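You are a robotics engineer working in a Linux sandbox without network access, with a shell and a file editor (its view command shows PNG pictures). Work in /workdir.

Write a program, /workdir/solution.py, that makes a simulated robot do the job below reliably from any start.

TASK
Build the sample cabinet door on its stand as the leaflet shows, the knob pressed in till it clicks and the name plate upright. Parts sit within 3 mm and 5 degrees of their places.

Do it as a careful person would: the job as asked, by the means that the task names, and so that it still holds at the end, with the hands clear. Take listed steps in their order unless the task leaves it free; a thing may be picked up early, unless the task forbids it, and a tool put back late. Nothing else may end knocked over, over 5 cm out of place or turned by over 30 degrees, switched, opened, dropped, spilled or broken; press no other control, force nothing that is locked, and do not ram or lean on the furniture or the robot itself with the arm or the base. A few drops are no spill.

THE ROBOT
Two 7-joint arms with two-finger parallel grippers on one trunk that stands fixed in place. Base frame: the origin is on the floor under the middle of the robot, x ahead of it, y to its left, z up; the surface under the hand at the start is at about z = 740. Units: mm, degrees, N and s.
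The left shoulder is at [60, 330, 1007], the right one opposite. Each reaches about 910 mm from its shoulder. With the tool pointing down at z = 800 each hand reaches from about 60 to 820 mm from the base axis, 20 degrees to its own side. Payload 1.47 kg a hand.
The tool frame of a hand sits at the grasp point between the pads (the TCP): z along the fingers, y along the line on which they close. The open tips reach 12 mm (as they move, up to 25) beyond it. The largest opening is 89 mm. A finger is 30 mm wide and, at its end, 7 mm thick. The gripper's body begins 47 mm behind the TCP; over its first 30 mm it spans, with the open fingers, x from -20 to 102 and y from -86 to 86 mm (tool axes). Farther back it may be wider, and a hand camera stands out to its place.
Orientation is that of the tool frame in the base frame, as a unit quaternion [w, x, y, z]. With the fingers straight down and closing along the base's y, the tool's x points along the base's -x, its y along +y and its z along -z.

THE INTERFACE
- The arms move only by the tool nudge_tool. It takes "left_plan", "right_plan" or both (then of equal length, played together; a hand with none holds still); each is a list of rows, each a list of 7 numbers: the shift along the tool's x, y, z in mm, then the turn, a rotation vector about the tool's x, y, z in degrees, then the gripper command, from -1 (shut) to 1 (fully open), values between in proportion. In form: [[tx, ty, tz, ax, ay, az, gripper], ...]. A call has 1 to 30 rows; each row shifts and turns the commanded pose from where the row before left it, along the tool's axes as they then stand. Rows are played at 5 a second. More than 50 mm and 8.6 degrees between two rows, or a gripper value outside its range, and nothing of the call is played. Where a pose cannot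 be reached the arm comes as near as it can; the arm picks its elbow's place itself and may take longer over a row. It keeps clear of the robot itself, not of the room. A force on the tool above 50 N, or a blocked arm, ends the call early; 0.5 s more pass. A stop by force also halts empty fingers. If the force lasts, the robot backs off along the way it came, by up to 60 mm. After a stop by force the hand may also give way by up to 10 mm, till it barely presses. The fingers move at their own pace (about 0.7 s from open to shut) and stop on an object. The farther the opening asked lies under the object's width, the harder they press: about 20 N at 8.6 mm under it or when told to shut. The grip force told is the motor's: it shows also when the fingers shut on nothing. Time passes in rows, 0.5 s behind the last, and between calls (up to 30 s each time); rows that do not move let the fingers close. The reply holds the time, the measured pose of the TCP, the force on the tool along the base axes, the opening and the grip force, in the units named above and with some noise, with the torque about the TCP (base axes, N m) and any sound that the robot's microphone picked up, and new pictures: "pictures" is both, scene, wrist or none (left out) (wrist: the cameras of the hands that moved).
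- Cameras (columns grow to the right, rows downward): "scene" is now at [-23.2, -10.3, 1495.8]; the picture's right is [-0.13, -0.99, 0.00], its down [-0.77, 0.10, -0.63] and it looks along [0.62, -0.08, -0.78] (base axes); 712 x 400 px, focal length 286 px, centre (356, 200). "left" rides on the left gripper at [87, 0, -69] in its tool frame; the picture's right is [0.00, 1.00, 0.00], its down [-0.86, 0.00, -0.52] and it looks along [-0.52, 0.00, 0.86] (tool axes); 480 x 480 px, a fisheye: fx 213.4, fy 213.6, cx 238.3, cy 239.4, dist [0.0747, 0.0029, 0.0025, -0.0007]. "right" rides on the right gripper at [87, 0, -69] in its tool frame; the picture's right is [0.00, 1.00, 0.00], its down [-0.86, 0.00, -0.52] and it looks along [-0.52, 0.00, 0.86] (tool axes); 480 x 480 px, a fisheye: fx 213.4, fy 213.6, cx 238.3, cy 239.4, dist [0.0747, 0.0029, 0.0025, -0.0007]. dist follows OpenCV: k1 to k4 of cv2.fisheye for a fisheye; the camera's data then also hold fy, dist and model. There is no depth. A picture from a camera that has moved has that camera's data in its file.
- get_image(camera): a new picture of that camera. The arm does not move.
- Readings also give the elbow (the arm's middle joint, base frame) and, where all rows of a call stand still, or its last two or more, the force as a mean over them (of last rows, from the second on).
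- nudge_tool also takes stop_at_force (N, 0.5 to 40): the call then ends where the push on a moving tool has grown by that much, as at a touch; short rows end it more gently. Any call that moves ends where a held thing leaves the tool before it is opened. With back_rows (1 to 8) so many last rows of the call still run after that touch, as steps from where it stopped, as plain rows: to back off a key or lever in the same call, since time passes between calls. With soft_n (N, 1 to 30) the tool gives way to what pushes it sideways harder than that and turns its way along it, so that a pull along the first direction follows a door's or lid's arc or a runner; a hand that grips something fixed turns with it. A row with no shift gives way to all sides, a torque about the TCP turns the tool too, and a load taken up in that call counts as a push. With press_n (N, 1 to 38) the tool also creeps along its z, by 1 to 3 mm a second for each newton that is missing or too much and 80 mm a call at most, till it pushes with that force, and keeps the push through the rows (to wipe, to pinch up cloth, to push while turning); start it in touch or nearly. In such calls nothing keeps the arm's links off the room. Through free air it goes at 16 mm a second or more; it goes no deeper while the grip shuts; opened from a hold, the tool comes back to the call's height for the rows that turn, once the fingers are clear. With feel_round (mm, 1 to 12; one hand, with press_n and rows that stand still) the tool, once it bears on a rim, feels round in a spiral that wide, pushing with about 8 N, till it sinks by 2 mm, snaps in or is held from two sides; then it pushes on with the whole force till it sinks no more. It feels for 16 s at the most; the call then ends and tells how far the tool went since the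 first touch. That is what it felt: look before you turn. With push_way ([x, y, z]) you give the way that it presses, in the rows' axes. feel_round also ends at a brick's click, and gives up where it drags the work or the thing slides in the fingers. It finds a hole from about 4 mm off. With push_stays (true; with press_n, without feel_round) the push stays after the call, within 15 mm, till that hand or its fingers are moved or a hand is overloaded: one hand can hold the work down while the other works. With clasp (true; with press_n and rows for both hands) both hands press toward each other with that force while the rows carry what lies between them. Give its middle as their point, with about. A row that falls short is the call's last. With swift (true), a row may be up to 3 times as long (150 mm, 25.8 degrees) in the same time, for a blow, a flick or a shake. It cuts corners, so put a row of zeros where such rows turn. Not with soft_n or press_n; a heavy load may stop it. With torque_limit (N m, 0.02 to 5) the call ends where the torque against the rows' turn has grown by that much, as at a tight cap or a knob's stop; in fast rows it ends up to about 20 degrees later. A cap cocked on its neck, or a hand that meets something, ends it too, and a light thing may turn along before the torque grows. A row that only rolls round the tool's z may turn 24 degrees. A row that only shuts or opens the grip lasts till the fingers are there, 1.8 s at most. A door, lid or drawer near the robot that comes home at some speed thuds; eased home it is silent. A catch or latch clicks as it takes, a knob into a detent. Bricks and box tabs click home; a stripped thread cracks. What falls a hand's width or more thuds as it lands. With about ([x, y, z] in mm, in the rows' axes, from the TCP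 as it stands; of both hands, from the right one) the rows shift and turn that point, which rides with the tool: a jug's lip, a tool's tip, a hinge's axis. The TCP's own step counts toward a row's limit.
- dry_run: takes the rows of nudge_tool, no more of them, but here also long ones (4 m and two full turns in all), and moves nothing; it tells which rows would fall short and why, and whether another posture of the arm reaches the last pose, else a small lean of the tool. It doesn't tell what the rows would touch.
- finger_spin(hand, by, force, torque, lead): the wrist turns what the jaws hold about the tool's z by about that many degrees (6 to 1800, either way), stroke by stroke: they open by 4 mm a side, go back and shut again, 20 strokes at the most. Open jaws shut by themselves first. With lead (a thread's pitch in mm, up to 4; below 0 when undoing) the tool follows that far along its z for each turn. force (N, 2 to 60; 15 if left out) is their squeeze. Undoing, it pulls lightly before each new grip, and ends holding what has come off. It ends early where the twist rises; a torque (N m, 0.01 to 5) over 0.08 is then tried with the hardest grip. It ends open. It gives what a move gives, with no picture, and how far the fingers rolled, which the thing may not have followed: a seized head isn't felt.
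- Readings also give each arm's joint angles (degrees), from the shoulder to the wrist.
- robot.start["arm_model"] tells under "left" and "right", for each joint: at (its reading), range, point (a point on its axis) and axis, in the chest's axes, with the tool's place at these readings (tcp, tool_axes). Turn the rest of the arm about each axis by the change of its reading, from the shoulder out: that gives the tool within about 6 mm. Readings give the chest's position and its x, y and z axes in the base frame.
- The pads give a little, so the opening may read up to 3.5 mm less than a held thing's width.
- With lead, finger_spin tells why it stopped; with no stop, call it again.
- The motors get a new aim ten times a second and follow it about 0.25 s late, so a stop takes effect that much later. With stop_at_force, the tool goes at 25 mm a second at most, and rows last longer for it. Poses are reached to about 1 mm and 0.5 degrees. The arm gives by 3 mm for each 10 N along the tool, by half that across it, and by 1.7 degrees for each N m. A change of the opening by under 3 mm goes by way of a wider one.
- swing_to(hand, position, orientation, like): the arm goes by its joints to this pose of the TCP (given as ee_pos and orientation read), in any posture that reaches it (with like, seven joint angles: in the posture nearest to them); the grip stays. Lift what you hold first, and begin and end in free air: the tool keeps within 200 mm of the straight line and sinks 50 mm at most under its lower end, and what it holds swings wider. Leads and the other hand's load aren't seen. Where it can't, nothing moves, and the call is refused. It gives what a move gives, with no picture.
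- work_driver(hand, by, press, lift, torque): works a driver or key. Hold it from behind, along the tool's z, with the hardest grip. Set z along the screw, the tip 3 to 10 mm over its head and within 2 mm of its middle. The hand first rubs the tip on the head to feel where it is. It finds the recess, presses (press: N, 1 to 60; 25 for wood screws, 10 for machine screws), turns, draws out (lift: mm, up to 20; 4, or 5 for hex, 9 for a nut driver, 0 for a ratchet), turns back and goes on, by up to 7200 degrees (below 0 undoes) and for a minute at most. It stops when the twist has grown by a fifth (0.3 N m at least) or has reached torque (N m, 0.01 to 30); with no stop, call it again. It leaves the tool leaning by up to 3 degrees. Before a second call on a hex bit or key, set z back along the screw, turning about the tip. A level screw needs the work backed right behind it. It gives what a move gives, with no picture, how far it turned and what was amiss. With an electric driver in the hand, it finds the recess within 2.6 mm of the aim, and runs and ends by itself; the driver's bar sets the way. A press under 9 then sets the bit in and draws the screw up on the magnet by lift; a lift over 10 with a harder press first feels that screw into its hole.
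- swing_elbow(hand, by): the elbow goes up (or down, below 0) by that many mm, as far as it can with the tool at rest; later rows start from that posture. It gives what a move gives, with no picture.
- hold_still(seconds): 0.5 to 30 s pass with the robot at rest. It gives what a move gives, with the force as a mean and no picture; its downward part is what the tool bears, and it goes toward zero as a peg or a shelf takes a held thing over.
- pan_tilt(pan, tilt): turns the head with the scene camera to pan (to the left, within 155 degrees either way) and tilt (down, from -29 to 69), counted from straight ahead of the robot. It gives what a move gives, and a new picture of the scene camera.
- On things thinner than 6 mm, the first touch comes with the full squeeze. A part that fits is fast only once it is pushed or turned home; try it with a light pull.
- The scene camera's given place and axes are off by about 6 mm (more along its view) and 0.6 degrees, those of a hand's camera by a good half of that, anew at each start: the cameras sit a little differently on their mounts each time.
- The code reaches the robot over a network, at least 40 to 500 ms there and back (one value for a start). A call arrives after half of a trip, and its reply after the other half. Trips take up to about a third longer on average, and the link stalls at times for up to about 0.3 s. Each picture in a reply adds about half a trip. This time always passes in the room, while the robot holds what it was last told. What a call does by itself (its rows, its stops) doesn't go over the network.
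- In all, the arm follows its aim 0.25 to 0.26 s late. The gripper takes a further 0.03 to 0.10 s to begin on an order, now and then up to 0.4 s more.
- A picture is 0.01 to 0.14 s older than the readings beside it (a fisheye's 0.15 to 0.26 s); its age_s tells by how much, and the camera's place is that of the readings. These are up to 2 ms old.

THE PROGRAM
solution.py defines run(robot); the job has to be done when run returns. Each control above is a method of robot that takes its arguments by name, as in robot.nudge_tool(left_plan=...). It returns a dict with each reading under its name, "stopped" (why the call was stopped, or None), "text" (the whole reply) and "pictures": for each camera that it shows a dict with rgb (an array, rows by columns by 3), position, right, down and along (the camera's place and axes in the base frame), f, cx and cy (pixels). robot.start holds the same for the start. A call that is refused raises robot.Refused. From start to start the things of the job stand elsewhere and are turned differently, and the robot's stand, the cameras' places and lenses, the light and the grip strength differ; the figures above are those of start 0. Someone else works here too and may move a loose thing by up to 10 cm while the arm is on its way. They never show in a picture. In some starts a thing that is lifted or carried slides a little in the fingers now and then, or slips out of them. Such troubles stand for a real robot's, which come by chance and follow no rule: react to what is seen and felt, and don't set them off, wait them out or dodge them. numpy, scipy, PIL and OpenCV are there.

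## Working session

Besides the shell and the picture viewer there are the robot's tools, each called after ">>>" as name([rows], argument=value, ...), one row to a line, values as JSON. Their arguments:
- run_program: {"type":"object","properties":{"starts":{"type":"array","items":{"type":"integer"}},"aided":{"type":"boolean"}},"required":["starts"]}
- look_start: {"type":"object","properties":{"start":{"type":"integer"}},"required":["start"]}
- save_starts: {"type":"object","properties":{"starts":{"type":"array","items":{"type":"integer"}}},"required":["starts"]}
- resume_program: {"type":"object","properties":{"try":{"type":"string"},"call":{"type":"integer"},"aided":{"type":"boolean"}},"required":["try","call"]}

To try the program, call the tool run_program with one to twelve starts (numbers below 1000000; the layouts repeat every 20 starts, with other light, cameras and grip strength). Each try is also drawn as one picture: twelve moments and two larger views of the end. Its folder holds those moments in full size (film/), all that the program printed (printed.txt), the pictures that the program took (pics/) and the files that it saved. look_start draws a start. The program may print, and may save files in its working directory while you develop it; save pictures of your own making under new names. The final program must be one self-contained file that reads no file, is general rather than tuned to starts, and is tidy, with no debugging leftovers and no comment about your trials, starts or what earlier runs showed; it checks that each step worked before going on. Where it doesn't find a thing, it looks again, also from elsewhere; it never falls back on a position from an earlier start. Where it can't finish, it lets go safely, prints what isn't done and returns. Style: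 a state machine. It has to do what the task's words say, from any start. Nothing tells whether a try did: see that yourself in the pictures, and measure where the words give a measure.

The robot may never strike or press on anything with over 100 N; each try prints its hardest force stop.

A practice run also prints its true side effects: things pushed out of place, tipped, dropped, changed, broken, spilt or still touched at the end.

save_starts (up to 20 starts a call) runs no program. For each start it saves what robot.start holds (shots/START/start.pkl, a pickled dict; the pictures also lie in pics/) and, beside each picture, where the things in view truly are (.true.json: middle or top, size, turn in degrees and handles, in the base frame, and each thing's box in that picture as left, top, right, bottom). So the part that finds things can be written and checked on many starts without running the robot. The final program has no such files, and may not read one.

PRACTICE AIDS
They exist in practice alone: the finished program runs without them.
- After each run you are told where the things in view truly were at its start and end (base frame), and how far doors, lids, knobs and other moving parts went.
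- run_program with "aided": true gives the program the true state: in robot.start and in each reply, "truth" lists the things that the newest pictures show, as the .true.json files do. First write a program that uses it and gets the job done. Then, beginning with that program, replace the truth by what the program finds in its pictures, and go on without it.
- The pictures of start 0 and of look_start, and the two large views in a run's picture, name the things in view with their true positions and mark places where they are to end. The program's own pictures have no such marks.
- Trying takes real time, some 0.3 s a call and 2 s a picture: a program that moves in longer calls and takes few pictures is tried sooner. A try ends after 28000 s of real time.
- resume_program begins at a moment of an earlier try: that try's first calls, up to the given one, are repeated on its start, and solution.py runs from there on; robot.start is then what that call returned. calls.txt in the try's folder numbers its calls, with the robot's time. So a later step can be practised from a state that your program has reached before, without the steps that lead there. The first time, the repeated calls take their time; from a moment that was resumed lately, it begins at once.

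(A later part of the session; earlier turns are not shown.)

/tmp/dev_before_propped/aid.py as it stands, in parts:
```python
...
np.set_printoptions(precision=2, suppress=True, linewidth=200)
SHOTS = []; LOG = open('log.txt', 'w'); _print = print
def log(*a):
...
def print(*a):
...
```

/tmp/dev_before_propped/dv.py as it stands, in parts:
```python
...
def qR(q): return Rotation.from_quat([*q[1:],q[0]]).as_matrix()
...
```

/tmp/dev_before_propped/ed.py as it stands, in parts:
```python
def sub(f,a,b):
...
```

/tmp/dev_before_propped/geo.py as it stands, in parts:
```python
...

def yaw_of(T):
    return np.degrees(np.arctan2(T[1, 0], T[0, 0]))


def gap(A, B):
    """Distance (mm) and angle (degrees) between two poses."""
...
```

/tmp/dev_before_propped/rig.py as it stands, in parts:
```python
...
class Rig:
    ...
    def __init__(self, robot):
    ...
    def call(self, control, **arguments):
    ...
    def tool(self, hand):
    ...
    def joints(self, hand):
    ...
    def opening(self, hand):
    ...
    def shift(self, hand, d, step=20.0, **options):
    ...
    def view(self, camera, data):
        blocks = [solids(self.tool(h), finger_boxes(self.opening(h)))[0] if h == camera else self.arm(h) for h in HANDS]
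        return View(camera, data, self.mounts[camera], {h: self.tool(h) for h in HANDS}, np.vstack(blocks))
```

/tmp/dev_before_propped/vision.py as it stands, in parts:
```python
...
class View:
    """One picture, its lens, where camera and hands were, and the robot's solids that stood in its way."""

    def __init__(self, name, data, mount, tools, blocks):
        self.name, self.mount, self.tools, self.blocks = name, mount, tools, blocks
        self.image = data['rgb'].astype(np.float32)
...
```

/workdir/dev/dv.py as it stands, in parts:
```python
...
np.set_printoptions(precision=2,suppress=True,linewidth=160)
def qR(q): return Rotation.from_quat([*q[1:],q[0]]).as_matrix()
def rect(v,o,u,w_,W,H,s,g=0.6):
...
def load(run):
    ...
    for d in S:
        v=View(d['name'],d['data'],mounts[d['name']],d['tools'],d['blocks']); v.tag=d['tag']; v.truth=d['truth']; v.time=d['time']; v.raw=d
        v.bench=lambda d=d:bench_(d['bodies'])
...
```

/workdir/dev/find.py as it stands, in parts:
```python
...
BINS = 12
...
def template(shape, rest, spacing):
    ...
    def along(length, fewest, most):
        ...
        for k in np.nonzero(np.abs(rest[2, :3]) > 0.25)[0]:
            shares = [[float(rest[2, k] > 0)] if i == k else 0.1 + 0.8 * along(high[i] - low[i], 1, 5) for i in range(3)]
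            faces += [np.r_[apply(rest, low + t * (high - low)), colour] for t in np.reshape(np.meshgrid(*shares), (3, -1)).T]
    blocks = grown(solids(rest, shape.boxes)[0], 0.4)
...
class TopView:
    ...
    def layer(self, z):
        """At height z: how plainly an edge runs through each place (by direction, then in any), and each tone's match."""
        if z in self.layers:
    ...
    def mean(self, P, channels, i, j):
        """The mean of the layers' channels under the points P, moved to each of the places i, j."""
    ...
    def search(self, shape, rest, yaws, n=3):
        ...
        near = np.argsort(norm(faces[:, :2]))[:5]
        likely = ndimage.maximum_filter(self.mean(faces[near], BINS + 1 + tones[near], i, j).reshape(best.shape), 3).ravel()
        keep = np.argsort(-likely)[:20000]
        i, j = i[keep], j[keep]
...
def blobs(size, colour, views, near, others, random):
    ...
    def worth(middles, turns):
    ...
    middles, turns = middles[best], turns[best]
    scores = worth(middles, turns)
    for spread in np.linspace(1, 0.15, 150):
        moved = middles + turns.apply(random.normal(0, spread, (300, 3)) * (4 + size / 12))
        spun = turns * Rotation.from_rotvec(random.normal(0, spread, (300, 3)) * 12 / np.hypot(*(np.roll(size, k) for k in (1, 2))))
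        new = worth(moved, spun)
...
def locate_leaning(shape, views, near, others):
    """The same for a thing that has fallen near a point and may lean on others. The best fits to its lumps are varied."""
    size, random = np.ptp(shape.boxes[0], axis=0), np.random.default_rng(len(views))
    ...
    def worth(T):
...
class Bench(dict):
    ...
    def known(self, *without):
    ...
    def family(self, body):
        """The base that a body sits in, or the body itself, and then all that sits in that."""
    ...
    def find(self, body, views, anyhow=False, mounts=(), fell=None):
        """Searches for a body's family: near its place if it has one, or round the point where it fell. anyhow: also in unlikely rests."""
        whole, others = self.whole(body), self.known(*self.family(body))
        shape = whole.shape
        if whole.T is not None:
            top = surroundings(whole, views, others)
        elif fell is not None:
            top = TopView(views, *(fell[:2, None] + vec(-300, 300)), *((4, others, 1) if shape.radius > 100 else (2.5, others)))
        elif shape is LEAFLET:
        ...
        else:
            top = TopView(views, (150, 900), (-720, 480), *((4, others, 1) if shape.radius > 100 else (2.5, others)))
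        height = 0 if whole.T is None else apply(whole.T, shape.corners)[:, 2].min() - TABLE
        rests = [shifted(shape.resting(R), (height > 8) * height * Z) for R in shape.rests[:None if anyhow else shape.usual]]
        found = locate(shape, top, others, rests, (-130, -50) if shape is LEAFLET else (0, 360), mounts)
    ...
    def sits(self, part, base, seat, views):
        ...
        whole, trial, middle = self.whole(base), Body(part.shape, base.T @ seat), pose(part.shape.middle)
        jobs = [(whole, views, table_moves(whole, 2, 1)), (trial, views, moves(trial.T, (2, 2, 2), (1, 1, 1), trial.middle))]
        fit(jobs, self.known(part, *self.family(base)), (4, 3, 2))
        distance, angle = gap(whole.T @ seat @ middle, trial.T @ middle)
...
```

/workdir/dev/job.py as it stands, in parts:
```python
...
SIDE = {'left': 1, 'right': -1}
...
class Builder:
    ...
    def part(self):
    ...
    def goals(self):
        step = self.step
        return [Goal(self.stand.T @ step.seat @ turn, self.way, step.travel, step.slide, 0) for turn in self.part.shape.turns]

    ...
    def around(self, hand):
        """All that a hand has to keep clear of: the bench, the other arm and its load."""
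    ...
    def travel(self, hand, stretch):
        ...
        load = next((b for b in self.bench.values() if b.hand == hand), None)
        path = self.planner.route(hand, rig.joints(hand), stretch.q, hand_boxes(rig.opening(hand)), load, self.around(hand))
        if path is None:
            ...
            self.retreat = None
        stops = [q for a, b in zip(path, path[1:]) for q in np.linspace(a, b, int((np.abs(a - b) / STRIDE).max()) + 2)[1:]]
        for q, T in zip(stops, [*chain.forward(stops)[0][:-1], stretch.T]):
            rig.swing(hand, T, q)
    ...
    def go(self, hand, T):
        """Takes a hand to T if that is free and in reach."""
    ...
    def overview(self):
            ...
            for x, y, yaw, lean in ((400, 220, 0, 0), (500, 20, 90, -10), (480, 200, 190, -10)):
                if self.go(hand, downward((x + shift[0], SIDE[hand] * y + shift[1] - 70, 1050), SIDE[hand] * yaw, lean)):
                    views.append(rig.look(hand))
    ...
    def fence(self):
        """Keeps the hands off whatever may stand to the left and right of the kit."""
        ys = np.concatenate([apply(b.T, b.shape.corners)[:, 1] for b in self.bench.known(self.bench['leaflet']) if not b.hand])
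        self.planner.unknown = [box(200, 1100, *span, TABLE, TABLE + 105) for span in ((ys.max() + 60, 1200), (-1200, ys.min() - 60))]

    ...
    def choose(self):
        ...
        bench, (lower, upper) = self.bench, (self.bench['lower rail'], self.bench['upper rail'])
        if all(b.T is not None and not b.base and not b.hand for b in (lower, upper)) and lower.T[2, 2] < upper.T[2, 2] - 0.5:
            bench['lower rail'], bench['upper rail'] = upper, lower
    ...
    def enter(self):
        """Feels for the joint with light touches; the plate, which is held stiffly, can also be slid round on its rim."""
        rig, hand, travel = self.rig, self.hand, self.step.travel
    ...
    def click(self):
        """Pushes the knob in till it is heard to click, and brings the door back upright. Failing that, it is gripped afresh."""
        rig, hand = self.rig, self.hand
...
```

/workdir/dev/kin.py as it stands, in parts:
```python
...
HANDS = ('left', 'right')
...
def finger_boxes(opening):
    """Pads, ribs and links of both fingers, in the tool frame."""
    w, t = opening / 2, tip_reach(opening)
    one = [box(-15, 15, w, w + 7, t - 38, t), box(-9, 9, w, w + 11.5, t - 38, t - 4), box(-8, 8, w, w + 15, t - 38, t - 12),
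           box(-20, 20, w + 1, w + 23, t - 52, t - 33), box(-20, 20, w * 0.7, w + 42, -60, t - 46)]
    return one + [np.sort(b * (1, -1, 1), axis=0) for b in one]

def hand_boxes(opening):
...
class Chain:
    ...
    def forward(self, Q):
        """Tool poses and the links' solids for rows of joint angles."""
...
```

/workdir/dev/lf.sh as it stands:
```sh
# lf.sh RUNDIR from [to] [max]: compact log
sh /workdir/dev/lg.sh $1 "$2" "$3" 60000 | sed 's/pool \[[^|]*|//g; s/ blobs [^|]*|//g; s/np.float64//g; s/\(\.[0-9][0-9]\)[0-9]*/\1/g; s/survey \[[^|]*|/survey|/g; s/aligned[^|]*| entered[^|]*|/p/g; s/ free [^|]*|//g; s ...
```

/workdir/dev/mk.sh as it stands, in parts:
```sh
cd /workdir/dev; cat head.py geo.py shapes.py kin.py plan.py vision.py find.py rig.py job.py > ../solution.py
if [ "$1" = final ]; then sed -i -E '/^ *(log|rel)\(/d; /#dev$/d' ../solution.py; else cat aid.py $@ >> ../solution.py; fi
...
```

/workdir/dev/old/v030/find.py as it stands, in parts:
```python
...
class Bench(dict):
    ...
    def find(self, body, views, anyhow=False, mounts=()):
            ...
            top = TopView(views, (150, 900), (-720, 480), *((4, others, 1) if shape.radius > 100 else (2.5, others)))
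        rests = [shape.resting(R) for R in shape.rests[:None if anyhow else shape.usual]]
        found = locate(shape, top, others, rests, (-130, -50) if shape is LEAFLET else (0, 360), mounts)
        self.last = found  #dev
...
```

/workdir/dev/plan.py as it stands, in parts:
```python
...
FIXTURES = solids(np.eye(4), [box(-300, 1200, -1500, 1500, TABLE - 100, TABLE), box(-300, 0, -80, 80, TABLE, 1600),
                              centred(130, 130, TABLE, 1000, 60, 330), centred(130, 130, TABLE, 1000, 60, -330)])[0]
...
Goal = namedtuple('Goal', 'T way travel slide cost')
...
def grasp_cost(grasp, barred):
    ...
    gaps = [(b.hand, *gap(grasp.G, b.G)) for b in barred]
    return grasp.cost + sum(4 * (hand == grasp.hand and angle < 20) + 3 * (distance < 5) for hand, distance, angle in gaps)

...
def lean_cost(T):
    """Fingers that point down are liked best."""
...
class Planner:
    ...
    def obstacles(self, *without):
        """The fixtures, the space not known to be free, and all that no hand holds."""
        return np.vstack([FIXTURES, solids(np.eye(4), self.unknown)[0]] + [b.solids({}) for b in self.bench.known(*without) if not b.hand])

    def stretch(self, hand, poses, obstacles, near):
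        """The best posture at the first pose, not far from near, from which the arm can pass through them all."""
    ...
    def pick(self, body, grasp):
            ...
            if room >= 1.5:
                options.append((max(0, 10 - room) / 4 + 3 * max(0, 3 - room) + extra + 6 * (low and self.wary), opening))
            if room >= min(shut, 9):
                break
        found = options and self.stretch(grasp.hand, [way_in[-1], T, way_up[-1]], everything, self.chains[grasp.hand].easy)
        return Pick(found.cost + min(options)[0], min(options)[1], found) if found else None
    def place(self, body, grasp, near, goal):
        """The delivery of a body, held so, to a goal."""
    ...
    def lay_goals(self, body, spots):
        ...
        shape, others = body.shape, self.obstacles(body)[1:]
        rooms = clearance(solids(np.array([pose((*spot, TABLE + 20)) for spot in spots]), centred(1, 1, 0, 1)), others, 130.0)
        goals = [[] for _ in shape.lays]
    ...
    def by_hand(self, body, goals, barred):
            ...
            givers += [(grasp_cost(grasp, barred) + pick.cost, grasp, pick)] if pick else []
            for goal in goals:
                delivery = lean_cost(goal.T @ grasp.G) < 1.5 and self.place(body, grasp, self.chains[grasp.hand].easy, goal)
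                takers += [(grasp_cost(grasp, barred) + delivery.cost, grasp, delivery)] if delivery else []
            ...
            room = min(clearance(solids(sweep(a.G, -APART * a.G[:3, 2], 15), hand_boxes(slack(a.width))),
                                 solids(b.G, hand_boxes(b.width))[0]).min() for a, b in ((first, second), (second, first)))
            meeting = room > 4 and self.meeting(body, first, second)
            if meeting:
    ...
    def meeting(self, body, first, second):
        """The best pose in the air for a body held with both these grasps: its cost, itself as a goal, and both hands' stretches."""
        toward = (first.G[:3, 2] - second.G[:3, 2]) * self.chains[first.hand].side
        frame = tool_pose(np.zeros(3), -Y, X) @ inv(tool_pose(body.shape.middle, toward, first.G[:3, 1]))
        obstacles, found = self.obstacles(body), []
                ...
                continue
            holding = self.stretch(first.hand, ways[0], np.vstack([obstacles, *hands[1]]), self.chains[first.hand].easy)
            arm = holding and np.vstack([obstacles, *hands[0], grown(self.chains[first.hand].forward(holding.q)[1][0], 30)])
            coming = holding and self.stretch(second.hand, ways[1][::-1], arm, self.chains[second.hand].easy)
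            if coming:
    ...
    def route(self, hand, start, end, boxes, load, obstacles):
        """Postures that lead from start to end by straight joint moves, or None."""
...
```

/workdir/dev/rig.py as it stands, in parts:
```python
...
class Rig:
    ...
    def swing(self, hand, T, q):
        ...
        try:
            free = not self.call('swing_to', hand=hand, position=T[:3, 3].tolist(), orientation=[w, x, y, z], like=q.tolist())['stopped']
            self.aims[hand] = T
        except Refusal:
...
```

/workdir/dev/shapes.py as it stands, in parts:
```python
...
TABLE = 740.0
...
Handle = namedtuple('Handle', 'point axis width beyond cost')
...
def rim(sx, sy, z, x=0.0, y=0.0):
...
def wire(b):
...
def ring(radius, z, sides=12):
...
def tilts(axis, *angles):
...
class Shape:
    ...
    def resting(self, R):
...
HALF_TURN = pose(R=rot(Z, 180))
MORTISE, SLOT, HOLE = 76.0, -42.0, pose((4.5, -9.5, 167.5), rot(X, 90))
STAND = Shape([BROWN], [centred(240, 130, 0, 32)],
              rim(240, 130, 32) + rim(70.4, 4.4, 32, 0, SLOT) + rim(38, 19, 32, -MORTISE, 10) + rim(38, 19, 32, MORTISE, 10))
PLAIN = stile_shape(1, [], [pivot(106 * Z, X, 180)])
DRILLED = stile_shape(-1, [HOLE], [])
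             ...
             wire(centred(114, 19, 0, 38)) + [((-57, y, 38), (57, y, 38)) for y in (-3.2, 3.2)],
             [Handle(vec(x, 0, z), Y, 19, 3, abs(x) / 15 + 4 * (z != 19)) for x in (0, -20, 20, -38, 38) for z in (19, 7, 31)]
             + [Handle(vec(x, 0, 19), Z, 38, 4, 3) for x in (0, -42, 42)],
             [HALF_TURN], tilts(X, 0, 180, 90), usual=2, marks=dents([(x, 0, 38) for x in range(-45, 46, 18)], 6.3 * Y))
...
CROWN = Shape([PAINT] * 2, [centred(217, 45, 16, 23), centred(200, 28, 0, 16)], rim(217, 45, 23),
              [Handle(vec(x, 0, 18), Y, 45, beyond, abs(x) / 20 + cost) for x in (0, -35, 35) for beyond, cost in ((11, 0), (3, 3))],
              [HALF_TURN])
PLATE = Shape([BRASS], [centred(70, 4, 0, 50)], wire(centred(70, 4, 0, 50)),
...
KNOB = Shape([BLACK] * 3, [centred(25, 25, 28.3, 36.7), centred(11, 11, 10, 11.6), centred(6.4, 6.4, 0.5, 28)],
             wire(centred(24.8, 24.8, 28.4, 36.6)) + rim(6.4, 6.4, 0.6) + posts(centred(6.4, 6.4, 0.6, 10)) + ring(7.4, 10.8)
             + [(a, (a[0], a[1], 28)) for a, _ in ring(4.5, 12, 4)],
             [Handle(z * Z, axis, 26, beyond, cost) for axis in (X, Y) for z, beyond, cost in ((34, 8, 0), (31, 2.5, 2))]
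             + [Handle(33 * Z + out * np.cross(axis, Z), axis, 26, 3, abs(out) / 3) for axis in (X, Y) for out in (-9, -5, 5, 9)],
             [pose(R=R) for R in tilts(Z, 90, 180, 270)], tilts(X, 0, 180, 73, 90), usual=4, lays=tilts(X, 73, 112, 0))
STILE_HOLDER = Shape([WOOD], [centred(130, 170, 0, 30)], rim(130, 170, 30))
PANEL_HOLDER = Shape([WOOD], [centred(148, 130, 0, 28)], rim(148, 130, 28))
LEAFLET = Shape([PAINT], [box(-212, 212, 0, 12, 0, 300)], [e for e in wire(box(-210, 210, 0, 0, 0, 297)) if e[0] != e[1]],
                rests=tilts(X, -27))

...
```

```bash
cd /workdir/dev; python3 - <<'E'
from ed import sub
S='shapes.py'
sub(S,'''              rim(240, 130, 32) + rim(70.4, 4.4, 32, 0, SLOT) + rim(38, 19, 32, -MORTISE, 10) + rim(38, 19, 32, MORTISE, 10))''',
'''              rim(240, 130, 32) + rim(70.4, 4.4, 32, 0, SLOT)
              + rim(38, 19, 32, -MORTISE, 10) + rim(38, 19, 32, MORTISE, 10))''')
sub(S,'''abs(x) / 15 + 4 * (z != 19)) for x in (0, -20, 20, -38, 38) for z in (19, 7, 31)]''','''abs(x) / 15 + 4 * (z != 19))
              for x in (0, -20, 20, -38, 38) for z in (19, 7, 31)]''')
sub(S,'''abs(x) / 20 + cost) for x in (0, -35, 35) for beyond, cost in ((11, 0), (3, 3))],
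              [HALF_TURN])''','''abs(x) / 20 + cost)
               for x in (0, -35, 35) for beyond, cost in ((11, 0), (3, 3))], [HALF_TURN])''')
sub(S,''' + ring(7.4, 10.8)
             + [(a,''','''
             + ring(7.4, 10.8) + [(a,''')
sub(S,'''[Handle(z * Z, axis, 26, beyond, cost) for axis in''','''[Handle(z * Z, axis, 26, beyond, cost)
              for axis in''')
sub(S,'''abs(out) / 3) for axis in (X, Y)''','''abs(out) / 3)
                for axis in (X, Y)''')
sub(S,'''300)], [e for e in wire(box(-210, 210, 0, 0, 0, 297)) if e[0] != e[1]],
                rests=tilts(X, -27))''','''300)],
                [e for e in wire(box(-210, 210, 0, 0, 0, 297)) if e[0] != e[1]], rests=tilts(X, -27))''')
sub('kin.py','''    one = [box(-15, 15, w, w + 7, t - 38, t), box(-9, 9, w, w + 11.5, t - 38, t - 4), box(-8, 8, w, w + 15, t - 38, t - 12),
           box(-20, 20, w + 1, w + 23, t - 52, t - 33), box(-20, 20, w * 0.7, w + 42, -60, t - 46)]''','''    one = [box(-15, 15, w, w + 7, t - 38, t),
           box(-9, 9, w, w + 11.5, t - 38, t - 4), box(-8, 8, w, w + 15, t - 38, t - 12),
           box(-20, 20, w + 1, w + 23, t - 52, t - 33), box(-20, 20, w * 0.7, w + 42, -60, t - 46)]''')
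P='plan.py'
sub(P,'''    return grasp.cost + sum(4 * (hand == grasp.hand and angle < 20) + 3 * (distance < 5) for hand, distance, angle in gaps)''','''    return grasp.cost + sum(4 * (hand == grasp.hand and angle < 20) + 3 * (mm < 5) for hand, mm, angle in gaps)''')
sub(P,'''        return np.vstack([FIXTURES, solids(np.eye(4), self.unknown)[0]] + [b.solids({}) for b in self.bench.known(*without) if not b.hand])''','''        things = [b.solids({}) for b in self.bench.known(*without) if not b.hand]
        return np.vstack([FIXTURES, solids(np.eye(4), self.unknown)[0], *things])''')
sub(P,'''                options.append((max(0, 10 - room) / 4 + 3 * max(0, 3 - room) + extra + 6 * (low and self.wary), opening))''','''                cost = max(0, 10 - room) / 4 + 3 * max(0, 3 - room) + extra + 6 * (low and self.wary)
                options.append((cost, opening))''')
sub(P,'''        found = options and self.stretch(grasp.hand, [way_in[-1], T, way_up[-1]], everything, self.chains[grasp.hand].easy)''','''        easy = self.chains[grasp.hand].easy
        found = options and self.stretch(grasp.hand, [way_in[-1], T, way_up[-1]], everything, easy)''')
sub(P,'''        rooms = clearance(solids(np.array([pose((*spot, TABLE + 20)) for spot in spots]), centred(1, 1, 0, 1)), others, 130.0)''','''        dots = solids(np.array([pose((*spot, TABLE + 20)) for spot in spots]), centred(1, 1, 0, 1))
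        rooms = clearance(dots, others, 130.0)''')
sub(P,'''            for goal in goals:
                delivery = lean_cost(goal.T @ grasp.G) < 1.5 and self.place(body, grasp, self.chains[grasp.hand].easy, goal)''','''            for goal in (g for g in goals if lean_cost(g.T @ grasp.G) < 1.5):
                delivery = self.place(body, grasp, self.chains[grasp.hand].easy, goal)''')
sub(P,'''solids(b.G, hand_boxes(b.width))[0]).min() for a, b in ((first, second), (second, first)))''','''solids(b.G, hand_boxes(b.width))[0]).min()
                       for a, b in ((first, second), (second, first)))''')
sub(P,'''The best pose in the air for a body held with both these grasps: its cost, itself as a goal, and both hands' stretches.''','''The best pose in the air for a body held with both these grasps, as cost, goal and both hands' stretches.''')
sub(P,'''        toward = (first.G[:3, 2] - second.G[:3, 2]) * self.chains[first.hand].side
''','''        giver, taker = self.chains[first.hand], self.chains[second.hand]
        toward = (first.G[:3, 2] - second.G[:3, 2]) * giver.side
''')
sub(P,'''*hands[1]]), self.chains[first.hand].easy)
            arm = holding and np.vstack([obstacles, *hands[0], grown(self.chains[first.hand].forward(holding.q)[1][0], 30)])
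            coming = holding and self.stretch(second.hand, ways[1][::-1], arm, self.chains[second.hand].easy)''','''*hands[1]]), giver.easy)
            arm = holding and np.vstack([obstacles, *hands[0], grown(giver.forward(holding.q)[1][0], 30)])
            coming = holding and self.stretch(second.hand, ways[1][::-1], arm, taker.easy)''')
F='find.py'
sub(F,'''            shares = [[float(rest[2, k] > 0)] if i == k else 0.1 + 0.8 * along(high[i] - low[i], 1, 5) for i in range(3)]
            faces += [np.r_[apply(rest, low + t * (high - low)), colour] for t in np.reshape(np.meshgrid(*shares), (3, -1)).T]''','''            shares = [0.1 + 0.8 * along(size, 1, 5) for size in high - low]
            shares[k] = [float(rest[2, k] > 0)]
            grid = np.reshape(np.meshgrid(*shares), (3, -1)).T
            faces += [np.r_[apply(rest, low + t * (high - low)), colour] for t in grid]''')
sub(F,'''At height z: how plainly an edge runs through each place (by direction, then in any), and each tone's match.''','''At height z: how plainly an edge runs through each place (by direction, then in any), and each tone fits.''')
sub(F,'''        likely = ndimage.maximum_filter(self.mean(faces[near], BINS + 1 + tones[near], i, j).reshape(best.shape), 3).ravel()
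        keep = np.argsort(-likely)[:20000]''','''        likely = self.mean(faces[near], BINS + 1 + tones[near], i, j).reshape(best.shape)
        keep = np.argsort(-ndimage.maximum_filter(likely, 3).ravel())[:20000]''')
sub(F,'''    scores = worth(middles, turns)
''','''    scores, across = worth(middles, turns), np.hypot(np.roll(size, 1), np.roll(size, 2))
''')
sub(F,'''* 12 / np.hypot(*(np.roll(size, k) for k in (1, 2))))''','''* 12 / across)''')
sub(F,'''The same for a thing that has fallen near a point and may lean on others. The best fits to its lumps are varied.''','''The best body of this shape near a point, in any pose: it may have fallen and lean on others.''')
sub(F,'''        """Searches for a body's family: near its place if it has one, or round the point where it fell. anyhow: also in unlikely rests."""
        whole, others = self.whole(body), self.known(*self.family(body))
        shape = whole.shape
''','''        """Searches for a body's family: near its place if it has one, else round the point where it fell or all over.

        anyhow: also in unlikely rests. True if it was found.
        """
        whole, others = self.whole(body), self.known(*self.family(body))
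        shape = whole.shape
        cell, blur = (4, 1) if shape.radius > 100 else (2.5, 0)
''')
sub(F,'''vec(-300, 300)), *((4, others, 1) if shape.radius > 100 else (2.5, others)))''','''vec(-300, 300)), cell, others, blur)''')
sub(F,'''(-720, 480), *((4, others, 1) if shape.radius > 100 else (2.5, others)))''','''(-720, 480), cell, others, blur)''')
sub(F,'''        rests = [shifted(shape.resting(R), (height > 8) * height * Z) for R in shape.rests[:None if anyhow else shape.usual]]''','''        rests = [shape.resting(R) for R in shape.rests[:None if anyhow else shape.usual]]
        rests = [shifted(rest, height * Z) for rest in rests] if height > 8 else rests''')
sub(F,'''        jobs = [(whole, views, table_moves(whole, 2, 1)), (trial,''','''        jobs = [(whole, views, table_moves(whole, 2, 1)),
                (trial,''')
sub('rig.py','''            free = not self.call('swing_to', hand=hand, position=T[:3, 3].tolist(), orientation=[w, x, y, z], like=q.tolist())['stopped']
            self.aims[hand] = T''','''            self.call('swing_to', hand=hand, position=T[:3, 3].tolist(), orientation=[w, x, y, z], like=q.tolist())
            free, self.aims[hand] = not self.now['stopped'], T''')
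J='job.py'
sub(J,'''        step = self.step
        return [Goal(self.stand.T @ step.seat @ turn, self.way, step.travel, step.slide, 0) for turn in self.part.shape.turns]''','''        """The poses in which the part sits in its joint."""
        step, seat = self.step, self.stand.T @ self.step.seat
        return [Goal(seat @ turn, self.way, step.travel, step.slide, 0) for turn in self.part.shape.turns]''')
sub(J,'''        path = self.planner.route(hand, rig.joints(hand), stretch.q, hand_boxes(rig.opening(hand)), load, self.around(hand))''','''        boxes = hand_boxes(rig.opening(hand))
        path = self.planner.route(hand, rig.joints(hand), stretch.q, boxes, load, self.around(hand))''')
sub(J,'''        stops = [q for a, b in zip(path, path[1:]) for q in np.linspace(''','''        stops = [q for a, b in zip(path, path[1:])
                 for q in np.linspace(''')
sub(J,'''                if self.go(hand, downward((x + shift[0], SIDE[hand] * y + shift[1] - 70, 1050), SIDE[hand] * yaw, lean)):''','''                place = (x + shift[0], SIDE[hand] * y + shift[1] - 70, 1050)
                if self.go(hand, downward(place, SIDE[hand] * yaw, lean)):''')
sub(J,'''        ys = np.concatenate([apply(b.T, b.shape.corners)[:, 1] for b in self.bench.known(self.bench['leaflet']) if not b.hand])
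        self.planner.unknown = [box(200, 1100, *span, TABLE, TABLE + 105) for span in ((ys.max() + 60, 1200), (-1200, ys.min() - 60))]''','''        kit = [b for b in self.bench.known(self.bench['leaflet']) if not b.hand]
        ys = np.concatenate([apply(b.T, b.shape.corners)[:, 1] for b in kit])
        spans = (ys.max() + 60, 1200), (-1200, ys.min() - 60)
        self.planner.unknown = [box(200, 1100, *span, TABLE, TABLE + 105) for span in spans]''')
sub(J,'''        if all(b.T is not None and not b.base and not b.hand for b in (lower, upper)) and lower.T[2, 2] < upper.T[2, 2] - 0.5:''','''        loose = all(b.T is not None and not b.base and not b.hand for b in (lower, upper))
        if loose and lower.T[2, 2] < upper.T[2, 2] - 0.5:''')
sub(J,'''Feels for the joint with light touches; the plate, which is held stiffly, can also be slid round on its rim.''','''Feels for the joint with light touches; the plate, held stiffly, can also be slid round on its rim.''')
sub(J,'''Pushes the knob in till it is heard to click, and brings the door back upright. Failing that, it is gripped afresh.''','''Pushes the knob in till it is heard to click, and eases the door back. Failing that, it is gripped afresh.''')
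E
sh mk.sh final; awk 'length>120{print FNR": "length": "$0}' ../solution.py; grep -n "log(\|rel(\|#dev\|\.last" ../solution.py; python3 - <<'E'
import ast,sys,builtins
src=open('/workdir/solution.py').read(); t=ast.parse(src)
# unused names and attributes
names=[n.id for n in ast.walk(t) if isinstance(n,ast.Name) and isinstance(n.ctx,ast.Load)]; attrs=[n.attr for n in ast.walk(t) if isinstance(n,ast.Attribute) and isinstance(n.ctx,ast.Load)]
for n in ast.walk(t):
    if isinstance(n,(ast.FunctionDef,ast.ClassDef)) and n.name not in names+attrs and not n.name.startswith('__'): print('unused def',n.name)
    if isinstance(n,ast.Attribute) and isinstance(n.ctx,ast.Store) and n.attr not in attrs: print('unused attr',n.attr)
    if isinstance(n,ast.FunctionDef):
        L={m.id for m in ast.walk(n) if isinstance(m,ast.Name) and isinstance(m.ctx,ast.Load)}
        for m in ast.walk(n):
            if isinstance(m,ast.Name) and isinstance(m.ctx,ast.Store) and m.id not in L and m.id!='_': print('unused local',n.name,m.id)
        for a in n.args.args:
            if a.arg not in L and a.arg!='self': print('unused arg',n.name,a.arg)
for n in t.body:
    if isinstance(n,ast.Assign):
        for m in ast.walk(n.targets[0]):
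            if isinstance(m,ast.Name) and m.id not in names: print('unused const',m.id)
stored={n.id for n in ast.walk(t) if isinstance(n,ast.Name) and isinstance(n.ctx,ast.Store)}|{n.name for n in ast.walk(t) if isinstance(n,(ast.FunctionDef,ast.ClassDef))}|{a.arg for n in ast.walk(t) if isinstance(n,ast.arguments) for a in n.args+[n.vararg,n.kwarg] if a}
print(set(names)-stored-set(dir(builtins)))
E
```

```text
936:    r, g, b = np.moveaxis(np.log(picture + 6), -1, 0)
1153:            level = np.log(view.sample(uv).mean(-1) + 6)
unused def yaw_of
unused local lay_goals some
unused local lay_goals some
unused attr name
{'ndimage', 'dijkstra', 'trouble', 'namedtuple', 'product', 'np', 'cv2', 'Rotation', 'refusal'}
```

```bash
cd /workdir/dev; python3 - <<'E'
from ed import sub
Y='''def yaw_of(T):
    return np.degrees(np.arctan2(T[1, 0], T[0, 0]))


'''
sub('geo.py',Y,'')
sub('aid.py','SHOTS = [];',Y+'SHOTS = [];')
sub('dv.py','def qR(q)',Y+'def qR(q)')
sub('vision.py','''    def __init__(self, name, data, mount, tools, blocks):
        self.name, self.mount, self.tools, self.blocks = name, mount, tools, blocks''','''    def __init__(self, data, mount, tools, blocks):
        self.mount, self.tools, self.blocks = mount, tools, blocks''')
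sub('rig.py','''        blocks = [solids(self.tool(h), finger_boxes(self.opening(h)))[0] if h == camera else self.arm(h) for h in HANDS]
        return View(camera, data,''','''        blocks = [solids(self.tool(h), finger_boxes(self.opening(h)))[0] if h == camera else self.arm(h) for h in HANDS]
        return View(data,''')
sub('dv.py',"v=View(d['name'],d['data'],mounts[d['name']],d['tools'],d['blocks']);","v=View(d['data'],mounts[d['name']],d['tools'],d['blocks']); v.name=d['name'];")
E
grep -n "View(" *.py | grep -v "TopView\|^vision\|^rig.py\|^dv.py" | cut -c1-100; export OMP_NUM_THREADS=1; (python3 t30.py 37.44:name 2>&1 | sed 's/np.float64//g; s/\(\.[0-9][0-9]\)[0-9]*/\1/g' | grep -v blobs > a.txt & (ONLY=stile,rail,panel,crown,knob,name python3 t2.py 12; python3 t24.py 2 rail | head -1) > b.txt 2>&1; wait); cat a.txt b.txt; sh mk.sh
```

```text
rig0.py:51:        v=View(h,g['pictures'][h],s.mounts[h],{k:s.tool(k) for k in HANDS},{k:s.now[k+'_o
   pool [77, 77, 77, 77, 77, 77]
  leaning ((0.83), (128.48)) ((0.83), (129.03))
   marks [ 41.6 -27.  -27.   41.6]
37.44:name True truth ([316.0, -166.0, 742.0], 90, None) found (array([ 315., -167.,  742.]), array([ 0.69, -0.72,  0.  ]), array([-0.,  0.,  1.])) 65s
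12 EARLY(None) l26/42 26.9 l0/68 s10 | plain r19/45 6.3 l30/30 | drill l19/45 5.5 l15/15 | lower r19/45 7.9 l0/0 s107(9s) | panel r6/32 1.3 l0/0 | upper r19/45 1.3 l0/0 | crown r45/61 2.5 l0/0 | knob l26/42 13.2 l22/90(10s) | name  r70/89 8.8 l20/20
2 rail 20 direct r38/54 20.5 l0/90 s55 | table r38/54 28.0 l0/0 up[0. 1. 0.] 24s | hand r38/54 19.6 l0/49 -> l19/33 19.6 l49/30 s123 at [ 437.   -4. 1112.] 72s
Traceback (most recent call last):
  File "/workdir/dev/t24.py", line 17, in <module>
    print(s,c,yaw,o,'%.0fs'%(time.time()-t),flush=True)
    ~~~~~^^^^^^^^^^^^^^^^^^^^^^^^^^^^^^^^^^^^^^^^^^^^^^
BrokenPipeError: [Errno 32] Broken pipe
Exception ignored on flushing sys.stdout:
BrokenPipeError: [Errno 32] Broken pipe
```

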